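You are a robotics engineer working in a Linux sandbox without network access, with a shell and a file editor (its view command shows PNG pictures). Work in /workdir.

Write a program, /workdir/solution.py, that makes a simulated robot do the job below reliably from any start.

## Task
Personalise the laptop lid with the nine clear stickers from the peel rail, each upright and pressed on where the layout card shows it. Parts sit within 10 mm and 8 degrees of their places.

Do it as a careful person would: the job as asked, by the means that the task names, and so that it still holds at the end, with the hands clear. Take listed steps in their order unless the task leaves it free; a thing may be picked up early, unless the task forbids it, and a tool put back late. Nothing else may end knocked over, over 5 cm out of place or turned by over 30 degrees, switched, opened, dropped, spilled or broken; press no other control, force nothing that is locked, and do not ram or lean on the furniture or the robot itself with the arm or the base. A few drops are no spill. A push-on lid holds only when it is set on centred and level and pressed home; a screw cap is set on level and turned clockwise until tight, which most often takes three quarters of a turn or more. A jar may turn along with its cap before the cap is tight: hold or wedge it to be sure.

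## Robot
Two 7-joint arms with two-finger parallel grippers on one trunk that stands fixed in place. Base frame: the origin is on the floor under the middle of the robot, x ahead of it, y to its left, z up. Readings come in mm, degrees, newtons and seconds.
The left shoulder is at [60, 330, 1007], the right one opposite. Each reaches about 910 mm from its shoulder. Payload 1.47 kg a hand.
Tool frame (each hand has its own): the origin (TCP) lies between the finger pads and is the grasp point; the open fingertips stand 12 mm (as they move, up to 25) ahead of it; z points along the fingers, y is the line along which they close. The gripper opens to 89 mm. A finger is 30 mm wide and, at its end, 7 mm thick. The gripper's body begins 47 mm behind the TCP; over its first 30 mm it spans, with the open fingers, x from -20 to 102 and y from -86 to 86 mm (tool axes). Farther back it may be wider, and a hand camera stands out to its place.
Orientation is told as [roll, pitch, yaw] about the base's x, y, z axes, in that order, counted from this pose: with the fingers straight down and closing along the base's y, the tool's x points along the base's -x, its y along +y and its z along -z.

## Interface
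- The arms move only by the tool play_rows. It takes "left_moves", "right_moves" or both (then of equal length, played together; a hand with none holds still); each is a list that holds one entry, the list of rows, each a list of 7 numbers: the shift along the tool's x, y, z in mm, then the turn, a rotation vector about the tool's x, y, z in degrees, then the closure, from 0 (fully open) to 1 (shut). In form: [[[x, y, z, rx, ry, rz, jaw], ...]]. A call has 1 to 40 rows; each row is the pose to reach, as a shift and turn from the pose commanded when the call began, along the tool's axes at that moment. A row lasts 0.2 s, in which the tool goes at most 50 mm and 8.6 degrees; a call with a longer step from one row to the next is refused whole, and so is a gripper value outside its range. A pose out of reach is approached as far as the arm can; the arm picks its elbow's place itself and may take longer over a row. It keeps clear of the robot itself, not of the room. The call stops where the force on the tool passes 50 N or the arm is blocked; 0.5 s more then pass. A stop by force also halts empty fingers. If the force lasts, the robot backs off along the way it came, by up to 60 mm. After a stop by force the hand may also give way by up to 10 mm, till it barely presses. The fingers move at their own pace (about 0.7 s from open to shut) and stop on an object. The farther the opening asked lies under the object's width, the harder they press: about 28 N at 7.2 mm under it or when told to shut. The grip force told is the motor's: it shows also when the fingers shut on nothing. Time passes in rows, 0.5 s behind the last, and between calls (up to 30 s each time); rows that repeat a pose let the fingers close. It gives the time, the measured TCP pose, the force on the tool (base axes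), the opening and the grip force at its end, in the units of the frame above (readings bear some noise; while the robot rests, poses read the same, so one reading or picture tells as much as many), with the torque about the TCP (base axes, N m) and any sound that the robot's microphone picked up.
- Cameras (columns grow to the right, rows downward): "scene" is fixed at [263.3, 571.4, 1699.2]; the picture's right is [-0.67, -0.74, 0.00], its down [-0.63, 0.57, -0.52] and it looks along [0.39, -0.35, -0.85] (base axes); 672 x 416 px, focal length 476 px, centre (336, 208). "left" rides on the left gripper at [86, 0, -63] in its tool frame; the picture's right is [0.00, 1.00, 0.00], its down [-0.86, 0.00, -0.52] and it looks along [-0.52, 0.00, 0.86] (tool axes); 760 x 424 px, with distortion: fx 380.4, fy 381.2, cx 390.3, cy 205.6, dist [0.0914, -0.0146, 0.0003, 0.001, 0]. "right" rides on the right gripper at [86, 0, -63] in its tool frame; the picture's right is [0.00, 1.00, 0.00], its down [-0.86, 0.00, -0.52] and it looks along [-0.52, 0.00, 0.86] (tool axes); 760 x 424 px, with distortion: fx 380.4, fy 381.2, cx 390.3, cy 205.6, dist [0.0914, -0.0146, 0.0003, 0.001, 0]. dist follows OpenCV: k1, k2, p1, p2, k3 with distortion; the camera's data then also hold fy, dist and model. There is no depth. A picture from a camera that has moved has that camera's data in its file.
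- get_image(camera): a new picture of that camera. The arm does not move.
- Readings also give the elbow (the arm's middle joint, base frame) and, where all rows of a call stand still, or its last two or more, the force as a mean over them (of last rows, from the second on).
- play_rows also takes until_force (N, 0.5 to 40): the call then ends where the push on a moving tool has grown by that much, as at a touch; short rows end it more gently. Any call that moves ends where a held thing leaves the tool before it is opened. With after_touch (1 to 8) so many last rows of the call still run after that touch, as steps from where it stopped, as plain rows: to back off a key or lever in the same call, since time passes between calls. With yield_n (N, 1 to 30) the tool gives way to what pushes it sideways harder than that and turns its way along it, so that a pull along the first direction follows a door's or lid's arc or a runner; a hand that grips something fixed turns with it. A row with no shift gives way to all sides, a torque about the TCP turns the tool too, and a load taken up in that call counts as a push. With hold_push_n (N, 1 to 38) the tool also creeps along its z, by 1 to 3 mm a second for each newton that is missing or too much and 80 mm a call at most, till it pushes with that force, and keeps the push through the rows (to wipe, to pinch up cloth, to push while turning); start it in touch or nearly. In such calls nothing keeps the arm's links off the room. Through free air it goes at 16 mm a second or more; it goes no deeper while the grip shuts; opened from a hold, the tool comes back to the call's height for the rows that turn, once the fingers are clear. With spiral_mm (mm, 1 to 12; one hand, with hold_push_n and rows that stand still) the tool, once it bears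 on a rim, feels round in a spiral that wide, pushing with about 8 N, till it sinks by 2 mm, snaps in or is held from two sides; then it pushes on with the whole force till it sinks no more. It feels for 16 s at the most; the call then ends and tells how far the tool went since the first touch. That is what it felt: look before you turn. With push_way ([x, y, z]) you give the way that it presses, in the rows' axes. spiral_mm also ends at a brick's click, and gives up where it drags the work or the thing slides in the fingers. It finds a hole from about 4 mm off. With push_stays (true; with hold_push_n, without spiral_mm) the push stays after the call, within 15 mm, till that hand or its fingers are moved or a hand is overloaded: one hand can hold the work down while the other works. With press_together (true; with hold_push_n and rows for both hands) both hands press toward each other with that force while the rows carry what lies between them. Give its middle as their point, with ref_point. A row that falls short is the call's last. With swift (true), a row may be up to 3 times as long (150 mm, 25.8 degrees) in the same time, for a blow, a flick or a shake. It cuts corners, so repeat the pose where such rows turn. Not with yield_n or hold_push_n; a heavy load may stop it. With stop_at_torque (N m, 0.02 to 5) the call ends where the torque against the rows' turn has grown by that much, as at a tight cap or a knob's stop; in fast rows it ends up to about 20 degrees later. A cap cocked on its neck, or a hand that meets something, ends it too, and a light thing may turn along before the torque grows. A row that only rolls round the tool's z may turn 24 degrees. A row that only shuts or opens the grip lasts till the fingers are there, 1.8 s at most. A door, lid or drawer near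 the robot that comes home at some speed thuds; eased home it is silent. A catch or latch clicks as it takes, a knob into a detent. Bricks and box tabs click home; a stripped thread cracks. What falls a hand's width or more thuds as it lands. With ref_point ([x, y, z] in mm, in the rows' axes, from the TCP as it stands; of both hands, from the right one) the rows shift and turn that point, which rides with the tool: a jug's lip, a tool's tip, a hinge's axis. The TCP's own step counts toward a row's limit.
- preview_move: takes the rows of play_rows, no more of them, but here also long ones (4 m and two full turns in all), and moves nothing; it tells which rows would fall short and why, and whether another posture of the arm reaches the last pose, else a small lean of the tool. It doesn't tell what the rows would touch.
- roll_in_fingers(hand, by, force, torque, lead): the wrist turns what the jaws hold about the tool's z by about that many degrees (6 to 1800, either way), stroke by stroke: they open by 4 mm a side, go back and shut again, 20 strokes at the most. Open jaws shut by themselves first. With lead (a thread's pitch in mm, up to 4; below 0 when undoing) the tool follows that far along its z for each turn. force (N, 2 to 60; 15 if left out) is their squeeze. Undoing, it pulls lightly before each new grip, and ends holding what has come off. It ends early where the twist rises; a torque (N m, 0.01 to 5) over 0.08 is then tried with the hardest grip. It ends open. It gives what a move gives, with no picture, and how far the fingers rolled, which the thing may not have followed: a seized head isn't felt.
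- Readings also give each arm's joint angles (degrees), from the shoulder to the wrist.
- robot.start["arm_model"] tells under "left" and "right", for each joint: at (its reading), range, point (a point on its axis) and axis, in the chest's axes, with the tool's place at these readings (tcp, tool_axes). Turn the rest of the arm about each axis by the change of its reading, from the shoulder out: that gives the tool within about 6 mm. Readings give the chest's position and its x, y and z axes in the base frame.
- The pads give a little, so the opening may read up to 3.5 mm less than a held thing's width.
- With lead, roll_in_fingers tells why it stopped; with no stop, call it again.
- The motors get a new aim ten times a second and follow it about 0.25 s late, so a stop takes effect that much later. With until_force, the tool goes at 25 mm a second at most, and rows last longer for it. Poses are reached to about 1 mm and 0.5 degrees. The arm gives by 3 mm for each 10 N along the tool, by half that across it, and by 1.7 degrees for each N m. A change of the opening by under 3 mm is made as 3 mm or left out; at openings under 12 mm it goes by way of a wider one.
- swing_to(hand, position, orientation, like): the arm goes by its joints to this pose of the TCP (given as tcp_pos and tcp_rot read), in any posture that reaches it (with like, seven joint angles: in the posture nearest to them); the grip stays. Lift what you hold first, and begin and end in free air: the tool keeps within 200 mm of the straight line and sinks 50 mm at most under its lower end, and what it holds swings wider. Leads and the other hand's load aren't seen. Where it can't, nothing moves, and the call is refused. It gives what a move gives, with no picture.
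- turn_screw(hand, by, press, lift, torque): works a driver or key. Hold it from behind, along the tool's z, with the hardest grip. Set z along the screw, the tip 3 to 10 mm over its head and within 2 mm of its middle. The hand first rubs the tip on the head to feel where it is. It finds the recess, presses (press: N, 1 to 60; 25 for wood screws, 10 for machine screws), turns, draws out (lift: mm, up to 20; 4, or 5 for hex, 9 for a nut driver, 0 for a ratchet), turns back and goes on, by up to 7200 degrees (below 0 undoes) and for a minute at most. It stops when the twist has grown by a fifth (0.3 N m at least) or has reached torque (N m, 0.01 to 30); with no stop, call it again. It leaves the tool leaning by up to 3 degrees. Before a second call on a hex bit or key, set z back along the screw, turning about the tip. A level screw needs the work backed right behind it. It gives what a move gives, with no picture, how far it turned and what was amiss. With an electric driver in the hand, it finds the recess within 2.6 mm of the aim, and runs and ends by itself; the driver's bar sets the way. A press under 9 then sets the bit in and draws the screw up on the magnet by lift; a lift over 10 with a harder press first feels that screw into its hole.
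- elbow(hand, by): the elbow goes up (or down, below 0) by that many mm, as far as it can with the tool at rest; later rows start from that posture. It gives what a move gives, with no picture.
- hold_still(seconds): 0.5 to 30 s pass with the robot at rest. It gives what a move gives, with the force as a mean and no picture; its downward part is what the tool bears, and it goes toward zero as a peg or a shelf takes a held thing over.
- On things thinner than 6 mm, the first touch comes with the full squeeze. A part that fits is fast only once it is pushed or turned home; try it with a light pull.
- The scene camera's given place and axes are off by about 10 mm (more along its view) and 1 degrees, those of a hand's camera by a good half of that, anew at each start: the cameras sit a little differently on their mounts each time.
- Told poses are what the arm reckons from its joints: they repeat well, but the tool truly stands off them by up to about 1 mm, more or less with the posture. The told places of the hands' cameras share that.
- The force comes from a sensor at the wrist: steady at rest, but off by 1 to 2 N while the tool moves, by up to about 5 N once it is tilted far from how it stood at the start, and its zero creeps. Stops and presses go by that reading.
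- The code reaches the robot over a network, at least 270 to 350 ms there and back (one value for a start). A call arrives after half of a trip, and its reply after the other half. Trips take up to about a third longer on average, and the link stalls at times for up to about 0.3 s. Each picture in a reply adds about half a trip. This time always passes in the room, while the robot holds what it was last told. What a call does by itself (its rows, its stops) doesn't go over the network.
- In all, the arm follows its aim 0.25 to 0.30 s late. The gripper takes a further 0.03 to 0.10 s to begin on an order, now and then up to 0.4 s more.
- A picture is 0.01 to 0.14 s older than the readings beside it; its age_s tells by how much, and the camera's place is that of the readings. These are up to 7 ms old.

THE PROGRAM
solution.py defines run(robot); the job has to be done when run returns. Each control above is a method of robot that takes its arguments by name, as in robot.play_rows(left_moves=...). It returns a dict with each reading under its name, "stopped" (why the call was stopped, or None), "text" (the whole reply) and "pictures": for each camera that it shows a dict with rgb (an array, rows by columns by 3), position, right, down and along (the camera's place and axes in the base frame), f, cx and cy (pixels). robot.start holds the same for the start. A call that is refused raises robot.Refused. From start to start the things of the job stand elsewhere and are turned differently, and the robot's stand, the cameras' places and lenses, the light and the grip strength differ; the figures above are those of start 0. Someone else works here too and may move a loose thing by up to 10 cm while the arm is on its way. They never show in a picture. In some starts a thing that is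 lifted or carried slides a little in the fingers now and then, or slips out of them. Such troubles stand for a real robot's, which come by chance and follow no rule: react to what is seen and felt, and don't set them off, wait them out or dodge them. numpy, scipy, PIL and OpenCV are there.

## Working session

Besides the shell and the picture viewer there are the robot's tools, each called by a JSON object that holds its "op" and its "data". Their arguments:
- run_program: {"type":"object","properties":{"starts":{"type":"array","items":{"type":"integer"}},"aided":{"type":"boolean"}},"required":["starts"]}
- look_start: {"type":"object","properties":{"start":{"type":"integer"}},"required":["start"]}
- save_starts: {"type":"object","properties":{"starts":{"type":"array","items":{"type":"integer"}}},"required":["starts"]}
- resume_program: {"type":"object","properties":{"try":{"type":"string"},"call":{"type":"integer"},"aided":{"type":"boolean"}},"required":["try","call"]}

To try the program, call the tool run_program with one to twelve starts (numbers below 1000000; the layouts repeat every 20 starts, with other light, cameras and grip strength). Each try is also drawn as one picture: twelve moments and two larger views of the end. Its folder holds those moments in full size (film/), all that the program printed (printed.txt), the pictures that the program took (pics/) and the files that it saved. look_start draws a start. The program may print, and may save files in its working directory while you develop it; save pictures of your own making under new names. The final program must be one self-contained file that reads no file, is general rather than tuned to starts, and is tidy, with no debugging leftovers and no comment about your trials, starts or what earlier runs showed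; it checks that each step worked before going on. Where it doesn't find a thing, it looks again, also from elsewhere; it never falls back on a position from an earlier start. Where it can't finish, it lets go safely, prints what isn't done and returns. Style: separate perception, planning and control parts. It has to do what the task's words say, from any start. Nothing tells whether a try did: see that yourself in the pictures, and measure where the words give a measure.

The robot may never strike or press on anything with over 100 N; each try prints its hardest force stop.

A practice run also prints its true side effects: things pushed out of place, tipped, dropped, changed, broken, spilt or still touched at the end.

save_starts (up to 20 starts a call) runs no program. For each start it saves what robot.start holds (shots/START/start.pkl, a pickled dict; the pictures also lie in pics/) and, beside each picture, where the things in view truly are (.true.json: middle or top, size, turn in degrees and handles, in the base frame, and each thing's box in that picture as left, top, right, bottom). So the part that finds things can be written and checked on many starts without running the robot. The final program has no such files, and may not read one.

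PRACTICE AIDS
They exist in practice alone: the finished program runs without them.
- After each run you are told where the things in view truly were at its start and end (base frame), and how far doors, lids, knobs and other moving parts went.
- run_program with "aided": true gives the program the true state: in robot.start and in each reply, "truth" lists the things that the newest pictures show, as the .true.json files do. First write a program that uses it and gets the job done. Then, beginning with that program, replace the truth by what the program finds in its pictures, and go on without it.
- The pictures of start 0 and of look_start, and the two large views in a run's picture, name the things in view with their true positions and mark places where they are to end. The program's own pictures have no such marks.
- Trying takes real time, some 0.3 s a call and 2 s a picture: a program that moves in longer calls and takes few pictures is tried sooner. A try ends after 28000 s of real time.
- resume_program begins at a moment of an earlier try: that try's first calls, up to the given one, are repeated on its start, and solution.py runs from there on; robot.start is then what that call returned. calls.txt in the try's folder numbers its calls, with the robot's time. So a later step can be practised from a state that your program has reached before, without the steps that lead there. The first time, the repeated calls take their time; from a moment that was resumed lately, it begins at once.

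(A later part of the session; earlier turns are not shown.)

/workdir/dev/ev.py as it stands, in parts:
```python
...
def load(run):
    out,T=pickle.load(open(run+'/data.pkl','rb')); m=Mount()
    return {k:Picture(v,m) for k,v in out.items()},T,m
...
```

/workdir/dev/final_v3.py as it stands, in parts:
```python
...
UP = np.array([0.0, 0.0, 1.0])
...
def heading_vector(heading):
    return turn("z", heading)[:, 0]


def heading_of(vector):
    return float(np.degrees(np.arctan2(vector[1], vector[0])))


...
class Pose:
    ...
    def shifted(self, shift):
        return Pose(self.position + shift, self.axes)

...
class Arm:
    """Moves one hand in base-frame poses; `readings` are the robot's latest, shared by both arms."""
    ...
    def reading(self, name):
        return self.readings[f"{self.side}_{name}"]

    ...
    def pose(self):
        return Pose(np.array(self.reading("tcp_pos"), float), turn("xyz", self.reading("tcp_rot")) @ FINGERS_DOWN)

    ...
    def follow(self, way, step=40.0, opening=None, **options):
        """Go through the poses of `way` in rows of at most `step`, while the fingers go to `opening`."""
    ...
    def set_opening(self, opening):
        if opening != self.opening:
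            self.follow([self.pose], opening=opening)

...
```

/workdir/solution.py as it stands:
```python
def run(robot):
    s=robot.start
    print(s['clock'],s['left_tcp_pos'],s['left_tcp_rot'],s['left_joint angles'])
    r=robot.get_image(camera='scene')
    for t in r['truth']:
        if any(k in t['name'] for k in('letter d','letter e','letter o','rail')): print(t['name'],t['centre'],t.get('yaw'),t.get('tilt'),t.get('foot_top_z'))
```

{"op": "resume_program", "data": {"try": "067_start400", "call": 315, "aided": true}}

```text
start 400: the program ran to its end; ended at 688 s after 1 calls; force stops 0; side effects: none; picture: runs/068_start400/film.png
truly, at the start (base frame, mm): laptop middle [645.0, 335.0, 753.0], turned 90.0 degrees; clear letter n sticker middle [603.0, 90.0, 810.0], turned -93.0 degrees; clear sun sticker middle [600.0, 41.0, 810.0], turned -93.0 degrees; clear letter d sticker middle [597.0, -9.0, 810.0], turned -93.0 degrees; clear letter r sticker middle [594.0, -59.0, 810.0], turned -93.0 degrees; clear fir sticker middle [591.0, -109.0, 810.0], turned -93.0 degrees; clear letter e sticker middle [588.0, -159.0, 810.0], turned -93.0 degrees; clear letter o sticker middle [585.0, -209.0, 810.0], turned -93.0 degrees; clear mountain sticker middle [582.0, -259.0, 810.0], turned -93.0 degrees; clear letter i sticker middle [579.0, -309.0, 810.0], turned -93.0 degrees; sticker peel rail middle [628.0, -111.0, 775.0], turned -93.0 degrees; laptop lid middle [646.0, 335.0, 772.0], turned to -0.0 degrees (shut 0.0, open 100.0); motorbike sticker middle [666.0, 357.0, 778.0], turned -81.0 degrees
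truly, at the end (base frame, mm): laptop middle [645.0, 335.0, 753.0], turned 90.0 degrees; clear letter n sticker middle [564.0, 208.0, 778.0], turned -90.0 degrees; clear sun sticker middle [717.0, 223.0, 778.0], turned -90.0 degrees; clear letter d sticker middle [594.0, -3.0, 813.0], turned -114.0 degrees; clear letter r sticker middle [569.0, 462.0, 778.0], turned -90.0 degrees; clear fir sticker middle [675.0, 472.0, 778.0], turned -90.0 degrees; clear letter o sticker middle [564.0, 253.0, 778.0], turned -90.0 degrees; clear mountain sticker middle [649.0, 220.0, 778.0], turned -90.0 degrees; clear letter i sticker middle [569.0, 421.0, 778.0], turned -90.0 degrees; sticker peel rail middle [632.0, -111.0, 775.0], turned -94.0 degrees; printer power button middle [826.0, 36.0, 913.0], slid to -0.0 (shut 0.0, open 2.0); printer copy button middle [844.0, 14.0, 913.0], slid to -0.0 (shut 0.0, open 2.0); backing of the hello sticker middle [772.0, -160.0, 740.0], turned -77.0 degrees; clear hello sticker middle [774.0, -169.0, 740.0], turned -77.0 degrees; printer scan button middle [861.0, -8.0, 913.0], slid to -0.0 (shut 0.0, open 2.0); printer test button middle [878.0, -30.0, 913.0], slid to -0.0 (shut 0.0, open 2.0)
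truly, parts that move: laptop lid turns from 0 (shut) to 100 (open) degrees: -0 at the start, -0 to -0 on the way, -0 at the end; printer tray extension slides from 0 (shut) to 82 (open) mm: 0 at the start, 0 to 0 on the way, 0 at the end; printer paper flap turns from 0 (shut) to 90 (open) degrees: 90 at the start, 90 to 90 on the way, 90 at the end; printer power button slides from 0 (shut) to 2 (open) mm: -0 at the start, -0 to -0 on the way, -0 at the end; printer copy button slides from 0 (shut) to 2 (open) mm: -0 at the start, -0 to -0 on the way, -0 at the end; printer scan button slides from 0 (shut) to 2 (open) mm: -0 at the start, -0 to -0 on the way, -0 at the end; printer test button slides from 0 (shut) to 2 (open) mm: -0 at the start, -0 to -0 on the way, -0 at the end
687.6 [524.9, -4.9, 881.0] [-59.7, 0.1, 86.7] [32.1, 14.6, 12.5, 128.3, -111.3, 39.4, 47.4]
clear letter d sticker [594.0, -3.0, 814.0] -114.0 2 [806.0, 821.0]
clear letter e sticker [588.0, -158.0, 807.0] -99.0 1 [806.0, 807.0]
clear letter o sticker [564.0, 253.0, 778.0] -90.0 0 [777.0, 778.0]
sticker peel rail [632.0, -111.0, 775.0] -94.0 0 [740.0, 810.0]
```

{"op": "resume_program", "data": {"try": "067_start400", "call": 283, "aided": true}}

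```text
start 400: the program ran to its end; ended at 625 s after 1 calls; force stops 0; side effects: cut o is still touched; picture: runs/069_start400/film.png
truly, at the start (base frame, mm): laptop middle [645.0, 335.0, 753.0], turned 90.0 degrees; clear letter n sticker middle [603.0, 90.0, 810.0], turned -93.0 degrees; clear sun sticker middle [600.0, 41.0, 810.0], turned -93.0 degrees; clear letter d sticker middle [597.0, -9.0, 810.0], turned -93.0 degrees; clear letter r sticker middle [594.0, -59.0, 810.0], turned -93.0 degrees; clear fir sticker middle [591.0, -109.0, 810.0], turned -93.0 degrees; clear letter e sticker middle [588.0, -159.0, 810.0], turned -93.0 degrees; clear letter o sticker middle [585.0, -209.0, 810.0], turned -93.0 degrees; clear mountain sticker middle [582.0, -259.0, 810.0], turned -93.0 degrees; clear letter i sticker middle [579.0, -309.0, 810.0], turned -93.0 degrees; sticker peel rail middle [628.0, -111.0, 775.0], turned -93.0 degrees; laptop lid middle [646.0, 335.0, 772.0], turned to -0.0 degrees (shut 0.0, open 100.0); motorbike sticker middle [666.0, 357.0, 778.0], turned -81.0 degrees
truly, at the end (base frame, mm): laptop middle [645.0, 335.0, 753.0], turned 90.0 degrees; clear letter n sticker middle [564.0, 208.0, 778.0], turned -90.0 degrees; clear sun sticker middle [717.0, 223.0, 778.0], turned -90.0 degrees; clear letter d sticker middle [599.0, -9.0, 808.0], turned -97.0 degrees; clear letter r sticker middle [569.0, 462.0, 778.0], turned -90.0 degrees; clear fir sticker middle [675.0, 472.0, 778.0], turned -90.0 degrees; clear letter e sticker middle [589.0, -158.0, 808.0], turned -97.0 degrees; clear letter o sticker middle [585.0, 251.0, 860.0], turned -90.0 degrees; clear mountain sticker middle [649.0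, 220.0, 778.0], turned -90.0 degrees; clear letter i sticker middle [569.0, 421.0, 778.0], turned -90.0 degrees; laptop lid middle [646.0, 335.0, 772.0], turned to -0.0 degrees (shut 0.0, open 100.0); motorbike sticker middle [665.0, 357.0, 778.0], turned -81.0 degrees; backing paper scrap middle [861.0, 257.0, 740.0], its own corners [[813.0, 249.0, 740.0], [833.0, 227.0, 740.0], [866.0, 221.0, 740.0], [877.0, 299.0, 740.0]], 100% lying open; printer tray extension middle [894.0, 194.0, 766.0], slid to 0.0 (shut 0.0, open 82.0); printer paper flap middle [890.0, 176.0, 763.0], turned to 90.0 degrees (shut 0.0, open 90.0); layout card middle [905.0, 442.0, 829.0], turned -89.0 degrees
truly, parts that move: laptop lid turns from 0 (shut) to 100 (open) degrees: -0 at the start, -0 to -0 on the way, -0 at the end; printer tray extension slides from 0 (shut) to 82 (open) mm: 0 at the start, 0 to 0 on the way, 0 at the end; printer paper flap turns from 0 (shut) to 90 (open) degrees: 90 at the start, 90 to 90 on the way, 90 at the end
624.0 [588.2, 251.8, 896.0] [5.0, -0.2, 90.1] [0.4, 20.0, 8.8, 102.4, -2.7, 62.9, -79.7]
clear letter d sticker [599.0, -9.0, 808.0] -97.0 1 [806.0, 809.0]
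clear letter e sticker [589.0, -158.0, 808.0] -97.0 1 [806.0, 809.0]
clear letter o sticker [585.0, 251.0, 860.0] -90.0 95 [834.0, 886.0]
```

{"op": "resume_program", "data": {"try": "067_start400", "call": 280, "aided": true}}

```text
start 400: the program ran to its end; ended at 619 s after 1 calls; force stops 0; side effects: cut o is still touched; picture: runs/070_start400/film.png
truly, at the start (base frame, mm): laptop middle [645.0, 335.0, 753.0], turned 90.0 degrees; clear letter n sticker middle [603.0, 90.0, 810.0], turned -93.0 degrees; clear sun sticker middle [600.0, 41.0, 810.0], turned -93.0 degrees; clear letter d sticker middle [597.0, -9.0, 810.0], turned -93.0 degrees; clear letter r sticker middle [594.0, -59.0, 810.0], turned -93.0 degrees; clear fir sticker middle [591.0, -109.0, 810.0], turned -93.0 degrees; clear letter e sticker middle [588.0, -159.0, 810.0], turned -93.0 degrees; clear letter o sticker middle [585.0, -209.0, 810.0], turned -93.0 degrees; clear mountain sticker middle [582.0, -259.0, 810.0], turned -93.0 degrees; clear letter i sticker middle [579.0, -309.0, 810.0], turned -93.0 degrees; sticker peel rail middle [628.0, -111.0, 775.0], turned -93.0 degrees; laptop lid middle [646.0, 335.0, 772.0], turned to -0.0 degrees (shut 0.0, open 100.0); motorbike sticker middle [666.0, 357.0, 778.0], turned -81.0 degrees
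truly, at the end (base frame, mm): laptop middle [645.0, 335.0, 753.0], turned 90.0 degrees; clear letter n sticker middle [564.0, 208.0, 778.0], turned -90.0 degrees; clear sun sticker middle [717.0, 223.0, 778.0], turned -90.0 degrees; clear letter d sticker middle [600.0, -9.0, 808.0], turned -95.0 degrees; clear letter r sticker middle [569.0, 462.0, 778.0], turned -90.0 degrees; clear fir sticker middle [675.0, 472.0, 778.0], turned -90.0 degrees; clear letter e sticker middle [590.0, -159.0, 808.0], turned -95.0 degrees; clear letter o sticker middle [571.0, -210.0, 921.0], turned -93.0 degrees; clear mountain sticker middle [649.0, 220.0, 778.0], turned -90.0 degrees; clear letter i sticker middle [569.0, 421.0, 778.0], turned -90.0 degrees; sticker peel rail middle [632.0, -111.0, 775.0], turned -94.0 degrees; backing of the hello sticker middle [772.0, -160.0, 740.0], turned -77.0 degrees; clear hello sticker middle [774.0, -169.0, 740.0], turned -77.0 degrees; backing of the explore sticker middle [762.0, -322.0, 740.0], turned -97.0 degrees; clear explore sticker middle [761.0, -331.0, 740.0], turned -97.0 degrees; felt squeegee middle [865.0, -290.0, 742.0], turned -78.0 degrees
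truly, parts that move: laptop lid turns from 0 (shut) to 100 (open) degrees: -0 at the start, -0 to -0 on the way, -0 at the end; printer tray extension slides from 0 (shut) to 82 (open) mm: 0 at the start, 0 to 0 on the way, 0 at the end; printer paper flap turns from 0 (shut) to 90 (open) degrees: 90 at the start, 90 to 90 on the way, 90 at the end
618.2 [541.2, -206.7, 938.3] [-60.0, -0.1, 86.6] [53.5, 35.1, 5.9, 89.7, -82.9, 48.0, 21.3]
clear letter d sticker [600.0, -9.0, 808.0] -95.0 1 [806.0, 809.0]
clear letter e sticker [590.0, -159.0, 808.0] -95.0 1 [806.0, 809.0]
clear letter o sticker [571.0, -210.0, 921.0] -93.0 31 [907.0, 934.0]
sticker peel rail [632.0, -111.0, 775.0] -94.0 0 [740.0, 810.0]
```

{"op": "resume_program", "data": {"try": "067_start400", "call": 278, "aided": true}}

```text
start 400: the program ran to its end; ended at 615 s after 1 calls; force stops 0; side effects: none; picture: runs/071_start400/film.png
truly, at the start (base frame, mm): laptop middle [645.0, 335.0, 753.0], turned 90.0 degrees; clear letter n sticker middle [603.0, 90.0, 810.0], turned -93.0 degrees; clear sun sticker middle [600.0, 41.0, 810.0], turned -93.0 degrees; clear letter d sticker middle [597.0, -9.0, 810.0], turned -93.0 degrees; clear letter r sticker middle [594.0, -59.0, 810.0], turned -93.0 degrees; clear fir sticker middle [591.0, -109.0, 810.0], turned -93.0 degrees; clear letter e sticker middle [588.0, -159.0, 810.0], turned -93.0 degrees; clear letter o sticker middle [585.0, -209.0, 810.0], turned -93.0 degrees; clear mountain sticker middle [582.0, -259.0, 810.0], turned -93.0 degrees; clear letter i sticker middle [579.0, -309.0, 810.0], turned -93.0 degrees; sticker peel rail middle [628.0, -111.0, 775.0], turned -93.0 degrees; laptop lid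 middle [646.0, 335.0, 772.0], turned to -0.0 degrees (shut 0.0, open 100.0); motorbike sticker middle [666.0, 357.0, 778.0], turned -81.0 degrees
truly, at the end (base frame, mm): laptop middle [645.0, 335.0, 753.0], turned 90.0 degrees; clear letter n sticker middle [564.0, 208.0, 778.0], turned -90.0 degrees; clear sun sticker middle [717.0, 223.0, 778.0], turned -90.0 degrees; clear letter d sticker middle [596.0, -9.0, 810.0], turned -93.0 degrees; clear letter r sticker middle [569.0, 462.0, 778.0], turned -90.0 degrees; clear fir sticker middle [675.0, 472.0, 778.0], turned -90.0 degrees; clear letter e sticker middle [588.0, -159.0, 810.0], turned -93.0 degrees; clear letter o sticker middle [585.0, -209.0, 810.0], turned -93.0 degrees; clear mountain sticker middle [649.0, 220.0, 778.0], turned -90.0 degrees; clear letter i sticker middle [569.0, 421.0, 778.0], turned -90.0 degrees; sticker peel rail middle [628.0, -111.0, 775.0], turned -93.0 degrees; backing of the hello sticker middle [772.0, -160.0, 740.0], turned -77.0 degrees; clear hello sticker middle [774.0, -169.0, 740.0], turned -77.0 degrees; backing of the explore sticker middle [762.0, -322.0, 740.0], turned -97.0 degrees; clear explore sticker middle [761.0, -331.0, 740.0], turned -97.0 degrees; felt squeegee middle [865.0, -290.0, 742.0], turned -78.0 degrees
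truly, parts that move: laptop lid turns from 0 (shut) to 100 (open) degrees: -0 at the start, -0 to -0 on the way, -0 at the end; printer tray extension slides from 0 (shut) to 82 (open) mm: 0 at the start, 0 to 0 on the way, 0 at the end; printer paper flap turns from 0 (shut) to 90 (open) degrees: 90 at the start, 90 to 90 on the way, 90 at the end
614.4 [553.1, -206.6, 823.6] [-59.9, 0.0, 86.6] [54.5, 47.9, 2.9, 86.0, -91.4, 45.2, 33.5]
clear letter d sticker [596.0, -9.0, 810.0] -93.0 0 [810.0, 810.0]
clear letter e sticker [588.0, -159.0, 810.0] -93.0 0 [810.0, 810.0]
clear letter o sticker [585.0, -209.0, 810.0] -93.0 0 [810.0, 810.0]
sticker peel rail [628.0, -111.0, 775.0] -93.0 0 [740.0, 810.0]
```

```bash
cd /workdir; cat > dev/x1.py <<'E'

np.set_printoptions(precision=1,suppress=True,linewidth=200)
def show(robot,arm,tag):
    r=robot.get_image(camera='left')
    print(tag,arm.pose.position,arm.reading('wrist_force'),arm.reading('width'),arm.reading('gripper_force'),arm.readings.get('stopped'),arm.readings.get('sound'),
      *[f"{t['name'][-9:]} {t['centre']} {t.get('tilt')} {t.get('foot_top_z')}" for t in r['truth'] if any(k in t['name'] for k in('letter e','letter o','rail'))])
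import pickle
def run(robot):
    robot.start.setdefault('arm_model',pickle.load(open('/workdir/shots/0/start.pkl','rb'))['arm_model'])
    arm=Arm(robot,'left',dict(robot.start)); arm.opening=38
    grip=arm.pose; ahead=heading_vector(heading_of(grip.axes[:,2]))
    arm.set_opening(0); show(robot,arm,'shut')
    for up,on in ((2.5,0),(5, 0), (10,1.5),(15, 3), (25,6),(40, 10), (80, 10)):
        arm.follow([grip.shifted(up*UP+on*ahead)]); show(robot,arm,f'up{up}')
E
cat dev/final_v3.py dev/x1.py > solution.py
```

```text
(no output)
```

{"op": "resume_program", "data": {"try": "067_start400", "call": 278, "aided": true}}

```text
start 400: the program ran to its end; ended at 628 s after 16 calls; force stops 0; side effects: cut o is still touched; picture: runs/072_start400/film.png
truly, at the start (base frame, mm): laptop middle [645.0, 335.0, 753.0], turned 90.0 degrees; clear letter n sticker middle [603.0, 90.0, 810.0], turned -93.0 degrees; clear sun sticker middle [600.0, 41.0, 810.0], turned -93.0 degrees; clear letter d sticker middle [597.0, -9.0, 810.0], turned -93.0 degrees; clear letter r sticker middle [594.0, -59.0, 810.0], turned -93.0 degrees; clear fir sticker middle [591.0, -109.0, 810.0], turned -93.0 degrees; clear letter e sticker middle [588.0, -159.0, 810.0], turned -93.0 degrees; clear letter o sticker middle [585.0, -209.0, 810.0], turned -93.0 degrees; clear mountain sticker middle [582.0, -259.0, 810.0], turned -93.0 degrees; clear letter i sticker middle [579.0, -309.0, 810.0], turned -93.0 degrees; sticker peel rail middle [628.0, -111.0, 775.0], turned -93.0 degrees; laptop lid middle [646.0, 335.0, 772.0], turned to -0.0 degrees (shut 0.0, open 100.0); motorbike sticker middle [666.0, 357.0, 778.0], turned -81.0 degrees
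truly, at the end (base frame, mm): laptop middle [645.0, 335.0, 753.0], turned 90.0 degrees; clear letter n sticker middle [564.0, 208.0, 778.0], turned -90.0 degrees; clear sun sticker middle [717.0, 223.0, 778.0], turned -90.0 degrees; clear letter r sticker middle [569.0, 462.0, 778.0], turned -90.0 degrees; clear fir sticker middle [675.0, 472.0, 778.0], turned -90.0 degrees; clear letter e sticker middle [588.0, -158.0, 808.0], turned -98.0 degrees; clear letter o sticker middle [592.0, -210.0, 886.0], turned -93.0 degrees; clear mountain sticker middle [649.0, 220.0, 778.0], turned -90.0 degrees; clear letter i sticker middle [569.0, 421.0, 778.0], turned -90.0 degrees; sticker peel rail middle [632.0, -111.0, 775.0], turned -94.0 degrees; clear hello sticker middle [774.0, -169.0, 740.0], turned -77.0 degrees; backing of the hello sticker middle [772.0, -160.0, 740.0], turned -77.0 degrees; backing of the explore sticker middle [762.0, -322.0, 740.0], turned -97.0 degrees; clear explore sticker middle [761.0, -331.0, 740.0], turned -97.0 degrees; felt squeegee middle [865.0, -290.0, 742.0], turned -78.0 degrees; printer copy button middle [844.0, 14.0, 913.0], slid to -0.0 (shut 0.0, open 2.0)
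truly, parts that move: laptop lid turns from 0 (shut) to 100 (open) degrees: -0 at the start, -0 to -0 on the way, -0 at the end; printer copy button slides from 0 (shut) to 2 (open) mm: -0 at the start, -0 to -0 on the way, -0 at the end
shut [ 553.4 -206.2  823.1] [0.4, 0.3, 0.9] 0.0 22.6 None None e sticker [591.0, -159.0, 808.0] 1 [806.0, 809.0] o sticker [584.0, -210.0, 814.0] 4 [809.0, 818.0] peel rail [632.0, -111.0, 775.0] 0 [740.0, 810.0]
up2.5 [ 552.3 -206.7  826.1] [-0.5, -0.3, -0.8] 0.3 23.2 None None e sticker [590.0, -159.0, 808.0] 1 [806.0, 809.0] o sticker [585.0, -210.0, 816.0] 8 [810.0, 821.0] peel rail [632.0, -111.0, 775.0] 0 [740.0, 810.0]
up5 [ 552.2 -208.2  829.2] [-0.9, -0.3, -0.7] 0.3 23.4 None None e sticker [590.0, -159.0, 808.0] 1 [806.0, 809.0] o sticker [585.0, -210.0, 817.0] 13 [810.0, 824.0] peel rail [632.0, -111.0, 775.0] 0 [740.0, 810.0]
up10 [ 555.3 -205.2  832.3] [-1.0, 0.0, -0.8] 0.3 22.9 None None e sticker [590.0, -158.0, 808.0] 1 [806.0, 809.0] o sticker [587.0, -208.0, 819.0] 19 [810.0, 828.0] peel rail [632.0, -111.0, 775.0] 0 [740.0, 810.0]
up15 [ 556.  -207.1  839.4] [-0.9, -0.2, -1.1] 0.3 23.3 None None e sticker [589.0, -158.0, 808.0] 1 [806.0, 809.0] o sticker [587.0, -210.0, 822.0] 27 [810.0, 834.0] peel rail [632.0, -111.0, 775.0] 0 [740.0, 810.0]
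up25 [ 559.5 -207.2  848.7] [-0.6, 0.4, -0.8] 0.3 23.4 None None e sticker [589.0, -158.0, 808.0] 1 [806.0, 809.0] o sticker [589.0, -210.0, 831.0] 31 [817.0, 844.0] peel rail [632.0, -111.0, 775.0] 0 [740.0, 810.0]
up40 [ 563.6 -207.   863.2] [-0.9, -0.3, -0.9] 0.3 22.7 None None e sticker [589.0, -158.0, 808.0] 1 [806.0, 809.0] o sticker [593.0, -210.0, 845.0] 31 [831.0, 859.0] peel rail [632.0, -111.0, 775.0] 0 [740.0, 810.0]
up80 [ 562.  -206.9  903.6] [-0.5, 0.0, -0.9] 0.3 23.4 None None e sticker [588.0, -158.0, 808.0] 1 [806.0, 809.0] o sticker [592.0, -210.0, 886.0] 31 [873.0, 899.0] peel rail [632.0, -111.0, 775.0] 0 [740.0, 810.0]
```

```bash
cd /workdir; cat > dev/x2.py <<'E'

np.set_printoptions(precision=1,suppress=True,linewidth=200)
def state(robot):
    r=robot.get_image(camera='left'); return {t['name']:t for t in r['truth']}
import pickle
def run(robot):
    robot.start.setdefault('arm_model',pickle.load(open('/workdir/shots/0/start.pkl','rb'))['arm_model'])
    arm=Arm(robot,'left',dict(robot.start)); arm.opening=38; rng=np.random.default_rng(0)
    grip=arm.pose; ahead=heading_vector(heading_of(grip.axes[:,2])); log=open('log.txt','w')
    robot.hold_still(seconds=0.5)
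    for i in range(40):
        arm.set_opening(0); T=state(robot); o=T['clear letter o sticker']; e=T.get('clear letter e sticker',{})
        print(i,arm.pose.position-grip.position,arm.reading('wrist_force'),arm.reading('width'),o['centre'],o['tilt'],o['foot_top_z'],'E',e.get('centre'),T['sticker peel rail']['centre'],file=log,flush=True)
        if e.get('centre',[0,0,810])[2]!=810: break
        arm.set_opening(38)
        g=grip.shifted((o['centre'][0]-585)*ahead+rng.uniform(-1,1)*ahead+rng.uniform(-1,1)*UP)
        arm.follow([g.shifted(-10*g.axes[:,2]),g,g,g])
E
cat dev/final_v3.py dev/x2.py > solution.py
```

```text
(no output)
```

{"op": "resume_program", "data": {"try": "067_start400", "call": 278, "aided": true}}

```text
start 400: the program ran to its end; ended at 825 s after 161 calls; force stops 0; side effects: cut o is still touched; picture: runs/073_start400/film.png
truly, at the start (base frame, mm): laptop middle [645.0, 335.0, 753.0], turned 90.0 degrees; clear letter n sticker middle [603.0, 90.0, 810.0], turned -93.0 degrees; clear sun sticker middle [600.0, 41.0, 810.0], turned -93.0 degrees; clear letter d sticker middle [597.0, -9.0, 810.0], turned -93.0 degrees; clear letter r sticker middle [594.0, -59.0, 810.0], turned -93.0 degrees; clear fir sticker middle [591.0, -109.0, 810.0], turned -93.0 degrees; clear letter e sticker middle [588.0, -159.0, 810.0], turned -93.0 degrees; clear letter o sticker middle [585.0, -209.0, 810.0], turned -93.0 degrees; clear mountain sticker middle [582.0, -259.0, 810.0], turned -93.0 degrees; clear letter i sticker middle [579.0, -309.0, 810.0], turned -93.0 degrees; sticker peel rail middle [628.0, -111.0, 775.0], turned -93.0 degrees; laptop lid middle [646.0, 335.0, 772.0], turned to -0.0 degrees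 (shut 0.0, open 100.0); motorbike sticker middle [666.0, 357.0, 778.0], turned -81.0 degrees
truly, at the end (base frame, mm): laptop middle [645.0, 335.0, 753.0], turned 90.0 degrees; clear letter n sticker middle [564.0, 208.0, 778.0], turned -90.0 degrees; clear sun sticker middle [717.0, 223.0, 778.0], turned -90.0 degrees; clear letter d sticker middle [596.0, -10.0, 810.0], turned -93.0 degrees; clear letter r sticker middle [569.0, 462.0, 778.0], turned -90.0 degrees; clear fir sticker middle [675.0, 472.0, 778.0], turned -90.0 degrees; clear letter e sticker middle [587.0, -159.0, 810.0], turned -93.0 degrees; clear letter o sticker middle [425.0, -199.0, 794.0], turned -94.0 degrees; clear mountain sticker middle [649.0, 220.0, 778.0], turned -90.0 degrees; clear letter i sticker middle [569.0, 421.0, 778.0], turned -90.0 degrees; sticker peel rail middle [628.0, -112.0, 775.0], turned -93.0 degrees; backing of the hello sticker middle [772.0, -160.0, 740.0], turned -77.0 degrees; clear hello sticker middle [774.0, -169.0, 740.0], turned -77.0 degrees; backing of the explore sticker middle [762.0, -322.0, 740.0], turned -97.0 degrees; clear explore sticker middle [761.0, -331.0, 740.0], turned -97.0 degrees
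truly, parts that move: laptop lid turns from 0 (shut) to 100 (open) degrees: -0 at the start, -0 to -0 on the way, -0 at the end
```

```bash
cat /workdir/runs/073*/log.txt
```

```text
0 [-0.9 -0.2 -0.7] [-1.0, -0.1, -0.6] 0.3 [585.0, -209.0, 814.0] 6 [809.0, 818.0] E [588.0, -159.0, 810.0] [628.0, -111.0, 775.0]
1 [ 0.5  0.1 -0.1] [-0.7, 0.8, 0.2] 0.3 [586.0, -207.0, 814.0] 0 [810.0, 819.0] E [588.0, -159.0, 810.0] [628.0, -111.0, 775.0]
2 [ 0.3  0.  -0.8] [-1.0, -0.2, -0.4] 0.3 [586.0, -207.0, 814.0] 11 [809.0, 818.0] E [588.0, -159.0, 810.0] [628.0, -111.0, 775.0]
3 [ 1.5 -0.4  0.8] [-0.5, -0.2, -1.0] 0.3 [588.0, -207.0, 815.0] 2 [810.0, 820.0] E [588.0, -159.0, 810.0] [628.0, -111.0, 775.0]
4 [3.1 0.  0.3] [-1.2, -0.5, -0.8] 0.3 [588.0, -207.0, 815.0] 4 [810.0, 820.0] E [588.0, -159.0, 810.0] [628.0, -111.0, 775.0]
5 [ 3.1 -0.3  0.7] [-0.9, -0.4, -0.9] 0.3 [588.0, -207.0, 815.0] 5 [810.0, 820.0] E [588.0, -159.0, 810.0] [628.0, -111.0, 775.0]
6 [ 3.8 -0.6 -0.6] [-1.0, -0.3, -0.6] 0.3 [588.0, -207.0, 815.0] 1 [810.0, 819.0] E [588.0, -159.0, 810.0] [628.0, -111.0, 775.0]
7 [ 4.1 -0.2 -0.5] [-1.0, -0.2, -0.7] 0.3 [587.0, -206.0, 815.0] 1 [810.0, 819.0] E [588.0, -159.0, 810.0] [628.0, -111.0, 775.0]
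8 [ 2.9  0.5 -0.7] [-0.8, -0.3, -0.6] 0.3 [587.0, -206.0, 814.0] 6 [810.0, 819.0] E [588.0, -159.0, 810.0] [628.0, -111.0, 775.0]
9 [ 2.3 -0.8  0.1] [-1.4, -0.1, -0.9] 0.3 [586.0, -208.0, 815.0] 5 [810.0, 821.0] E [588.0, -159.0, 810.0] [628.0, -111.0, 775.0]
10 [0.6 0.1 0. ] [-0.6, -0.4, -0.7] 0.3 [586.0, -208.0, 815.0] 0 [810.0, 819.0] E [588.0, -159.0, 810.0] [628.0, -111.0, 775.0]
11 [-0.2  0.  -0.5] [-1.4, -0.5, -0.3] 0.3 [586.0, -208.0, 815.0] 19 [809.0, 820.0] E [588.0, -159.0, 810.0] [628.0, -111.0, 775.0]
12 [ 1.2 -0.2 -0.3] [-1.2, -0.1, -0.1] 0.3 [586.0, -208.0, 818.0] 29 [809.0, 826.0] E [588.0, -159.0, 810.0] [628.0, -111.0, 775.0]
13 [1.7 0.2 0.5] [-0.2, -0.6, 0.8] 0.3 [588.0, -208.0, 814.0] 1 [810.0, 819.0] E [588.0, -159.0, 810.0] [628.0, -111.0, 775.0]
14 [ 4.2 -0.4  1.7] [-0.8, -0.4, -0.6] 0.3 [591.0, -208.0, 815.0] 3 [810.0, 820.0] E [588.0, -159.0, 810.0] [628.0, -111.0, 775.0]
15 [ 6.4 -0.5  0.1] [-1.7, 0.4, 0.6] 0.3 [593.0, -208.0, 814.0] 0 [810.0, 819.0] E [588.0, -159.0, 810.0] [628.0, -111.0, 775.0]
16 [ 7.9 -0.5 -0.4] [-2.3, -0.1, 0.1] 0.3 [593.0, -208.0, 815.0] 0 [810.0, 819.0] E [588.0, -159.0, 810.0] [628.0, -111.0, 775.0]
17 [ 7.2 -0.7  0.9] [-0.9, -0.1, -0.8] 0.3 [594.0, -208.0, 815.0] 2 [810.0, 820.0] E [588.0, -159.0, 810.0] [628.0, -111.0, 775.0]
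18 [ 8.1 -0.1  0.9] [-3.0, 1.3, 2.1] 0.3 [594.0, -210.0, 814.0] 0 [810.0, 819.0] E [588.0, -159.0, 810.0] [628.0, -112.0, 775.0]
19 [ 9.5 -0.8  2.4] [-1.0, -0.7, 2.2] 0.3 [597.0, -210.0, 815.0] 6 [810.0, 821.0] E [588.0, -159.0, 810.0] [628.0, -112.0, 775.0]
20 [10.2 -1.3 -3.4] [-3.7, 0.6, -0.8] 4.5 [589.0, -209.0, 814.0] 0 [810.0, 818.0] E [588.0, -159.0, 810.0] [628.0, -112.0, 775.0]
21 [ 3.9 -0.8 -0.6] [-0.4, -0.5, -0.4] 0.3 [589.0, -209.0, 815.0] 0 [810.0, 819.0] E [588.0, -159.0, 810.0] [628.0, -112.0, 775.0]
22 [ 4.1 -0.6  0. ] [-0.8, -0.3, 0.3] 0.3 [590.0, -209.0, 814.0] 0 [810.0, 819.0] E [588.0, -159.0, 810.0] [628.0, -112.0, 775.0]
23 [5.2 0.  1.1] [-1.2, -0.1, -0.5] 0.3 [589.0, -209.0, 815.0] 6 [810.0, 821.0] E [588.0, -159.0, 810.0] [628.0, -112.0, 775.0]
24 [ 4.1 -0.6  2. ] [0.3, -0.6, 1.7] 0.3 [593.0, -209.0, 814.0] 0 [810.0, 819.0] E [587.0, -159.0, 810.0] [628.0, -112.0, 775.0]
25 [ 8.3 -0.3  3.5] [-0.5, 0.1, 2.5] 0.3 [584.0, -208.0, 819.0] 29 [810.0, 827.0] E [587.0, -159.0, 810.0] [628.0, -112.0, 775.0]
26 [ 0.  -0.2  3.2] [-1.2, 0.1, 3.6] 0.3 [576.0, -208.0, 819.0] 29 [810.0, 827.0] E [587.0, -159.0, 810.0] [628.0, -112.0, 775.0]
27 [-9.3  0.9 -3.9] [-0.9, -0.2, -0.7] 0.3 [565.0, -207.0, 807.0] 31 [793.0, 821.0] E [587.0, -159.0, 810.0] [628.0, -112.0, 775.0]
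28 [-19.7   0.9  -0.7] [-0.9, -0.3, -0.6] 0.3 [555.0, -207.0, 810.0] 30 [797.0, 824.0] E [587.0, -159.0, 810.0] [628.0, -112.0, 775.0]
29 [-30.5   2.4   1.1] [-1.0, 0.1, -0.5] 0.3 [544.0, -205.0, 812.0] 30 [799.0, 825.0] E [587.0, -159.0, 810.0] [628.0, -112.0, 775.0]
30 [-41.    2.   -1.1] [-0.6, -0.5, -0.6] 0.3 [534.0, -206.0, 810.0] 30 [797.0, 823.0] E [587.0, -159.0, 810.0] [628.0, -112.0, 775.0]
31 [-51.3   3.5  -0.5] [-1.0, 0.1, -0.6] 0.3 [523.0, -204.0, 810.0] 31 [797.0, 824.0] E [587.0, -159.0, 810.0] [628.0, -112.0, 775.0]
32 [-62.5   3.4  -0.3] [-0.9, 0.0, -1.0] 0.3 [512.0, -204.0, 811.0] 30 [798.0, 824.0] E [587.0, -159.0, 810.0] [628.0, -112.0, 775.0]
33 [-73.2   4.3   0.7] [-1.0, -0.4, -0.5] 0.3 [502.0, -203.0, 812.0] 30 [798.0, 825.0] E [587.0, -159.0, 810.0] [628.0, -112.0, 775.0]
34 [-83.7   5.5   0.4] [-1.1, -0.2, -0.7] 0.3 [491.0, -202.0, 811.0] 30 [798.0, 824.0] E [587.0, -159.0, 810.0] [628.0, -112.0, 775.0]
35 [-94.2   5.1   0. ] [-0.8, -0.5, -0.5] 0.3 [481.0, -203.0, 811.0] 30 [797.0, 824.0] E [587.0, -159.0, 810.0] [628.0, -112.0, 775.0]
36 [-103.6    6.5    0.9] [-0.8, -0.1, -0.8] 0.3 [472.0, -201.0, 811.0] 30 [798.0, 825.0] E [587.0, -159.0, 810.0] [628.0, -112.0, 775.0]
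37 [-112.6    6.5    0.3] [-0.8, -0.2, -0.6] 0.3 [463.0, -201.0, 811.0] 30 [798.0, 824.0] E [587.0, -159.0, 810.0] [628.0, -112.0, 775.0]
38 [-121.9    7.1    0.3] [-1.1, -0.2, -0.5] 0.3 [453.0, -201.0, 811.0] 30 [797.0, 824.0] E [587.0, -159.0, 810.0] [628.0, -112.0, 775.0]
39 [-131.5    8.2    0.2] [-1.2, -0.4, -0.5] 0.3 [444.0, -200.0, 811.0] 30 [798.0, 824.0] E [587.0, -159.0, 810.0] [628.0, -112.0, 775.0]
```

```bash
cd /workdir; cp dev/final_v3.py solution.py; ls runs/067_start401
```

```text
calls.txt
film
film.png
pics
printed.txt
solution.py
```

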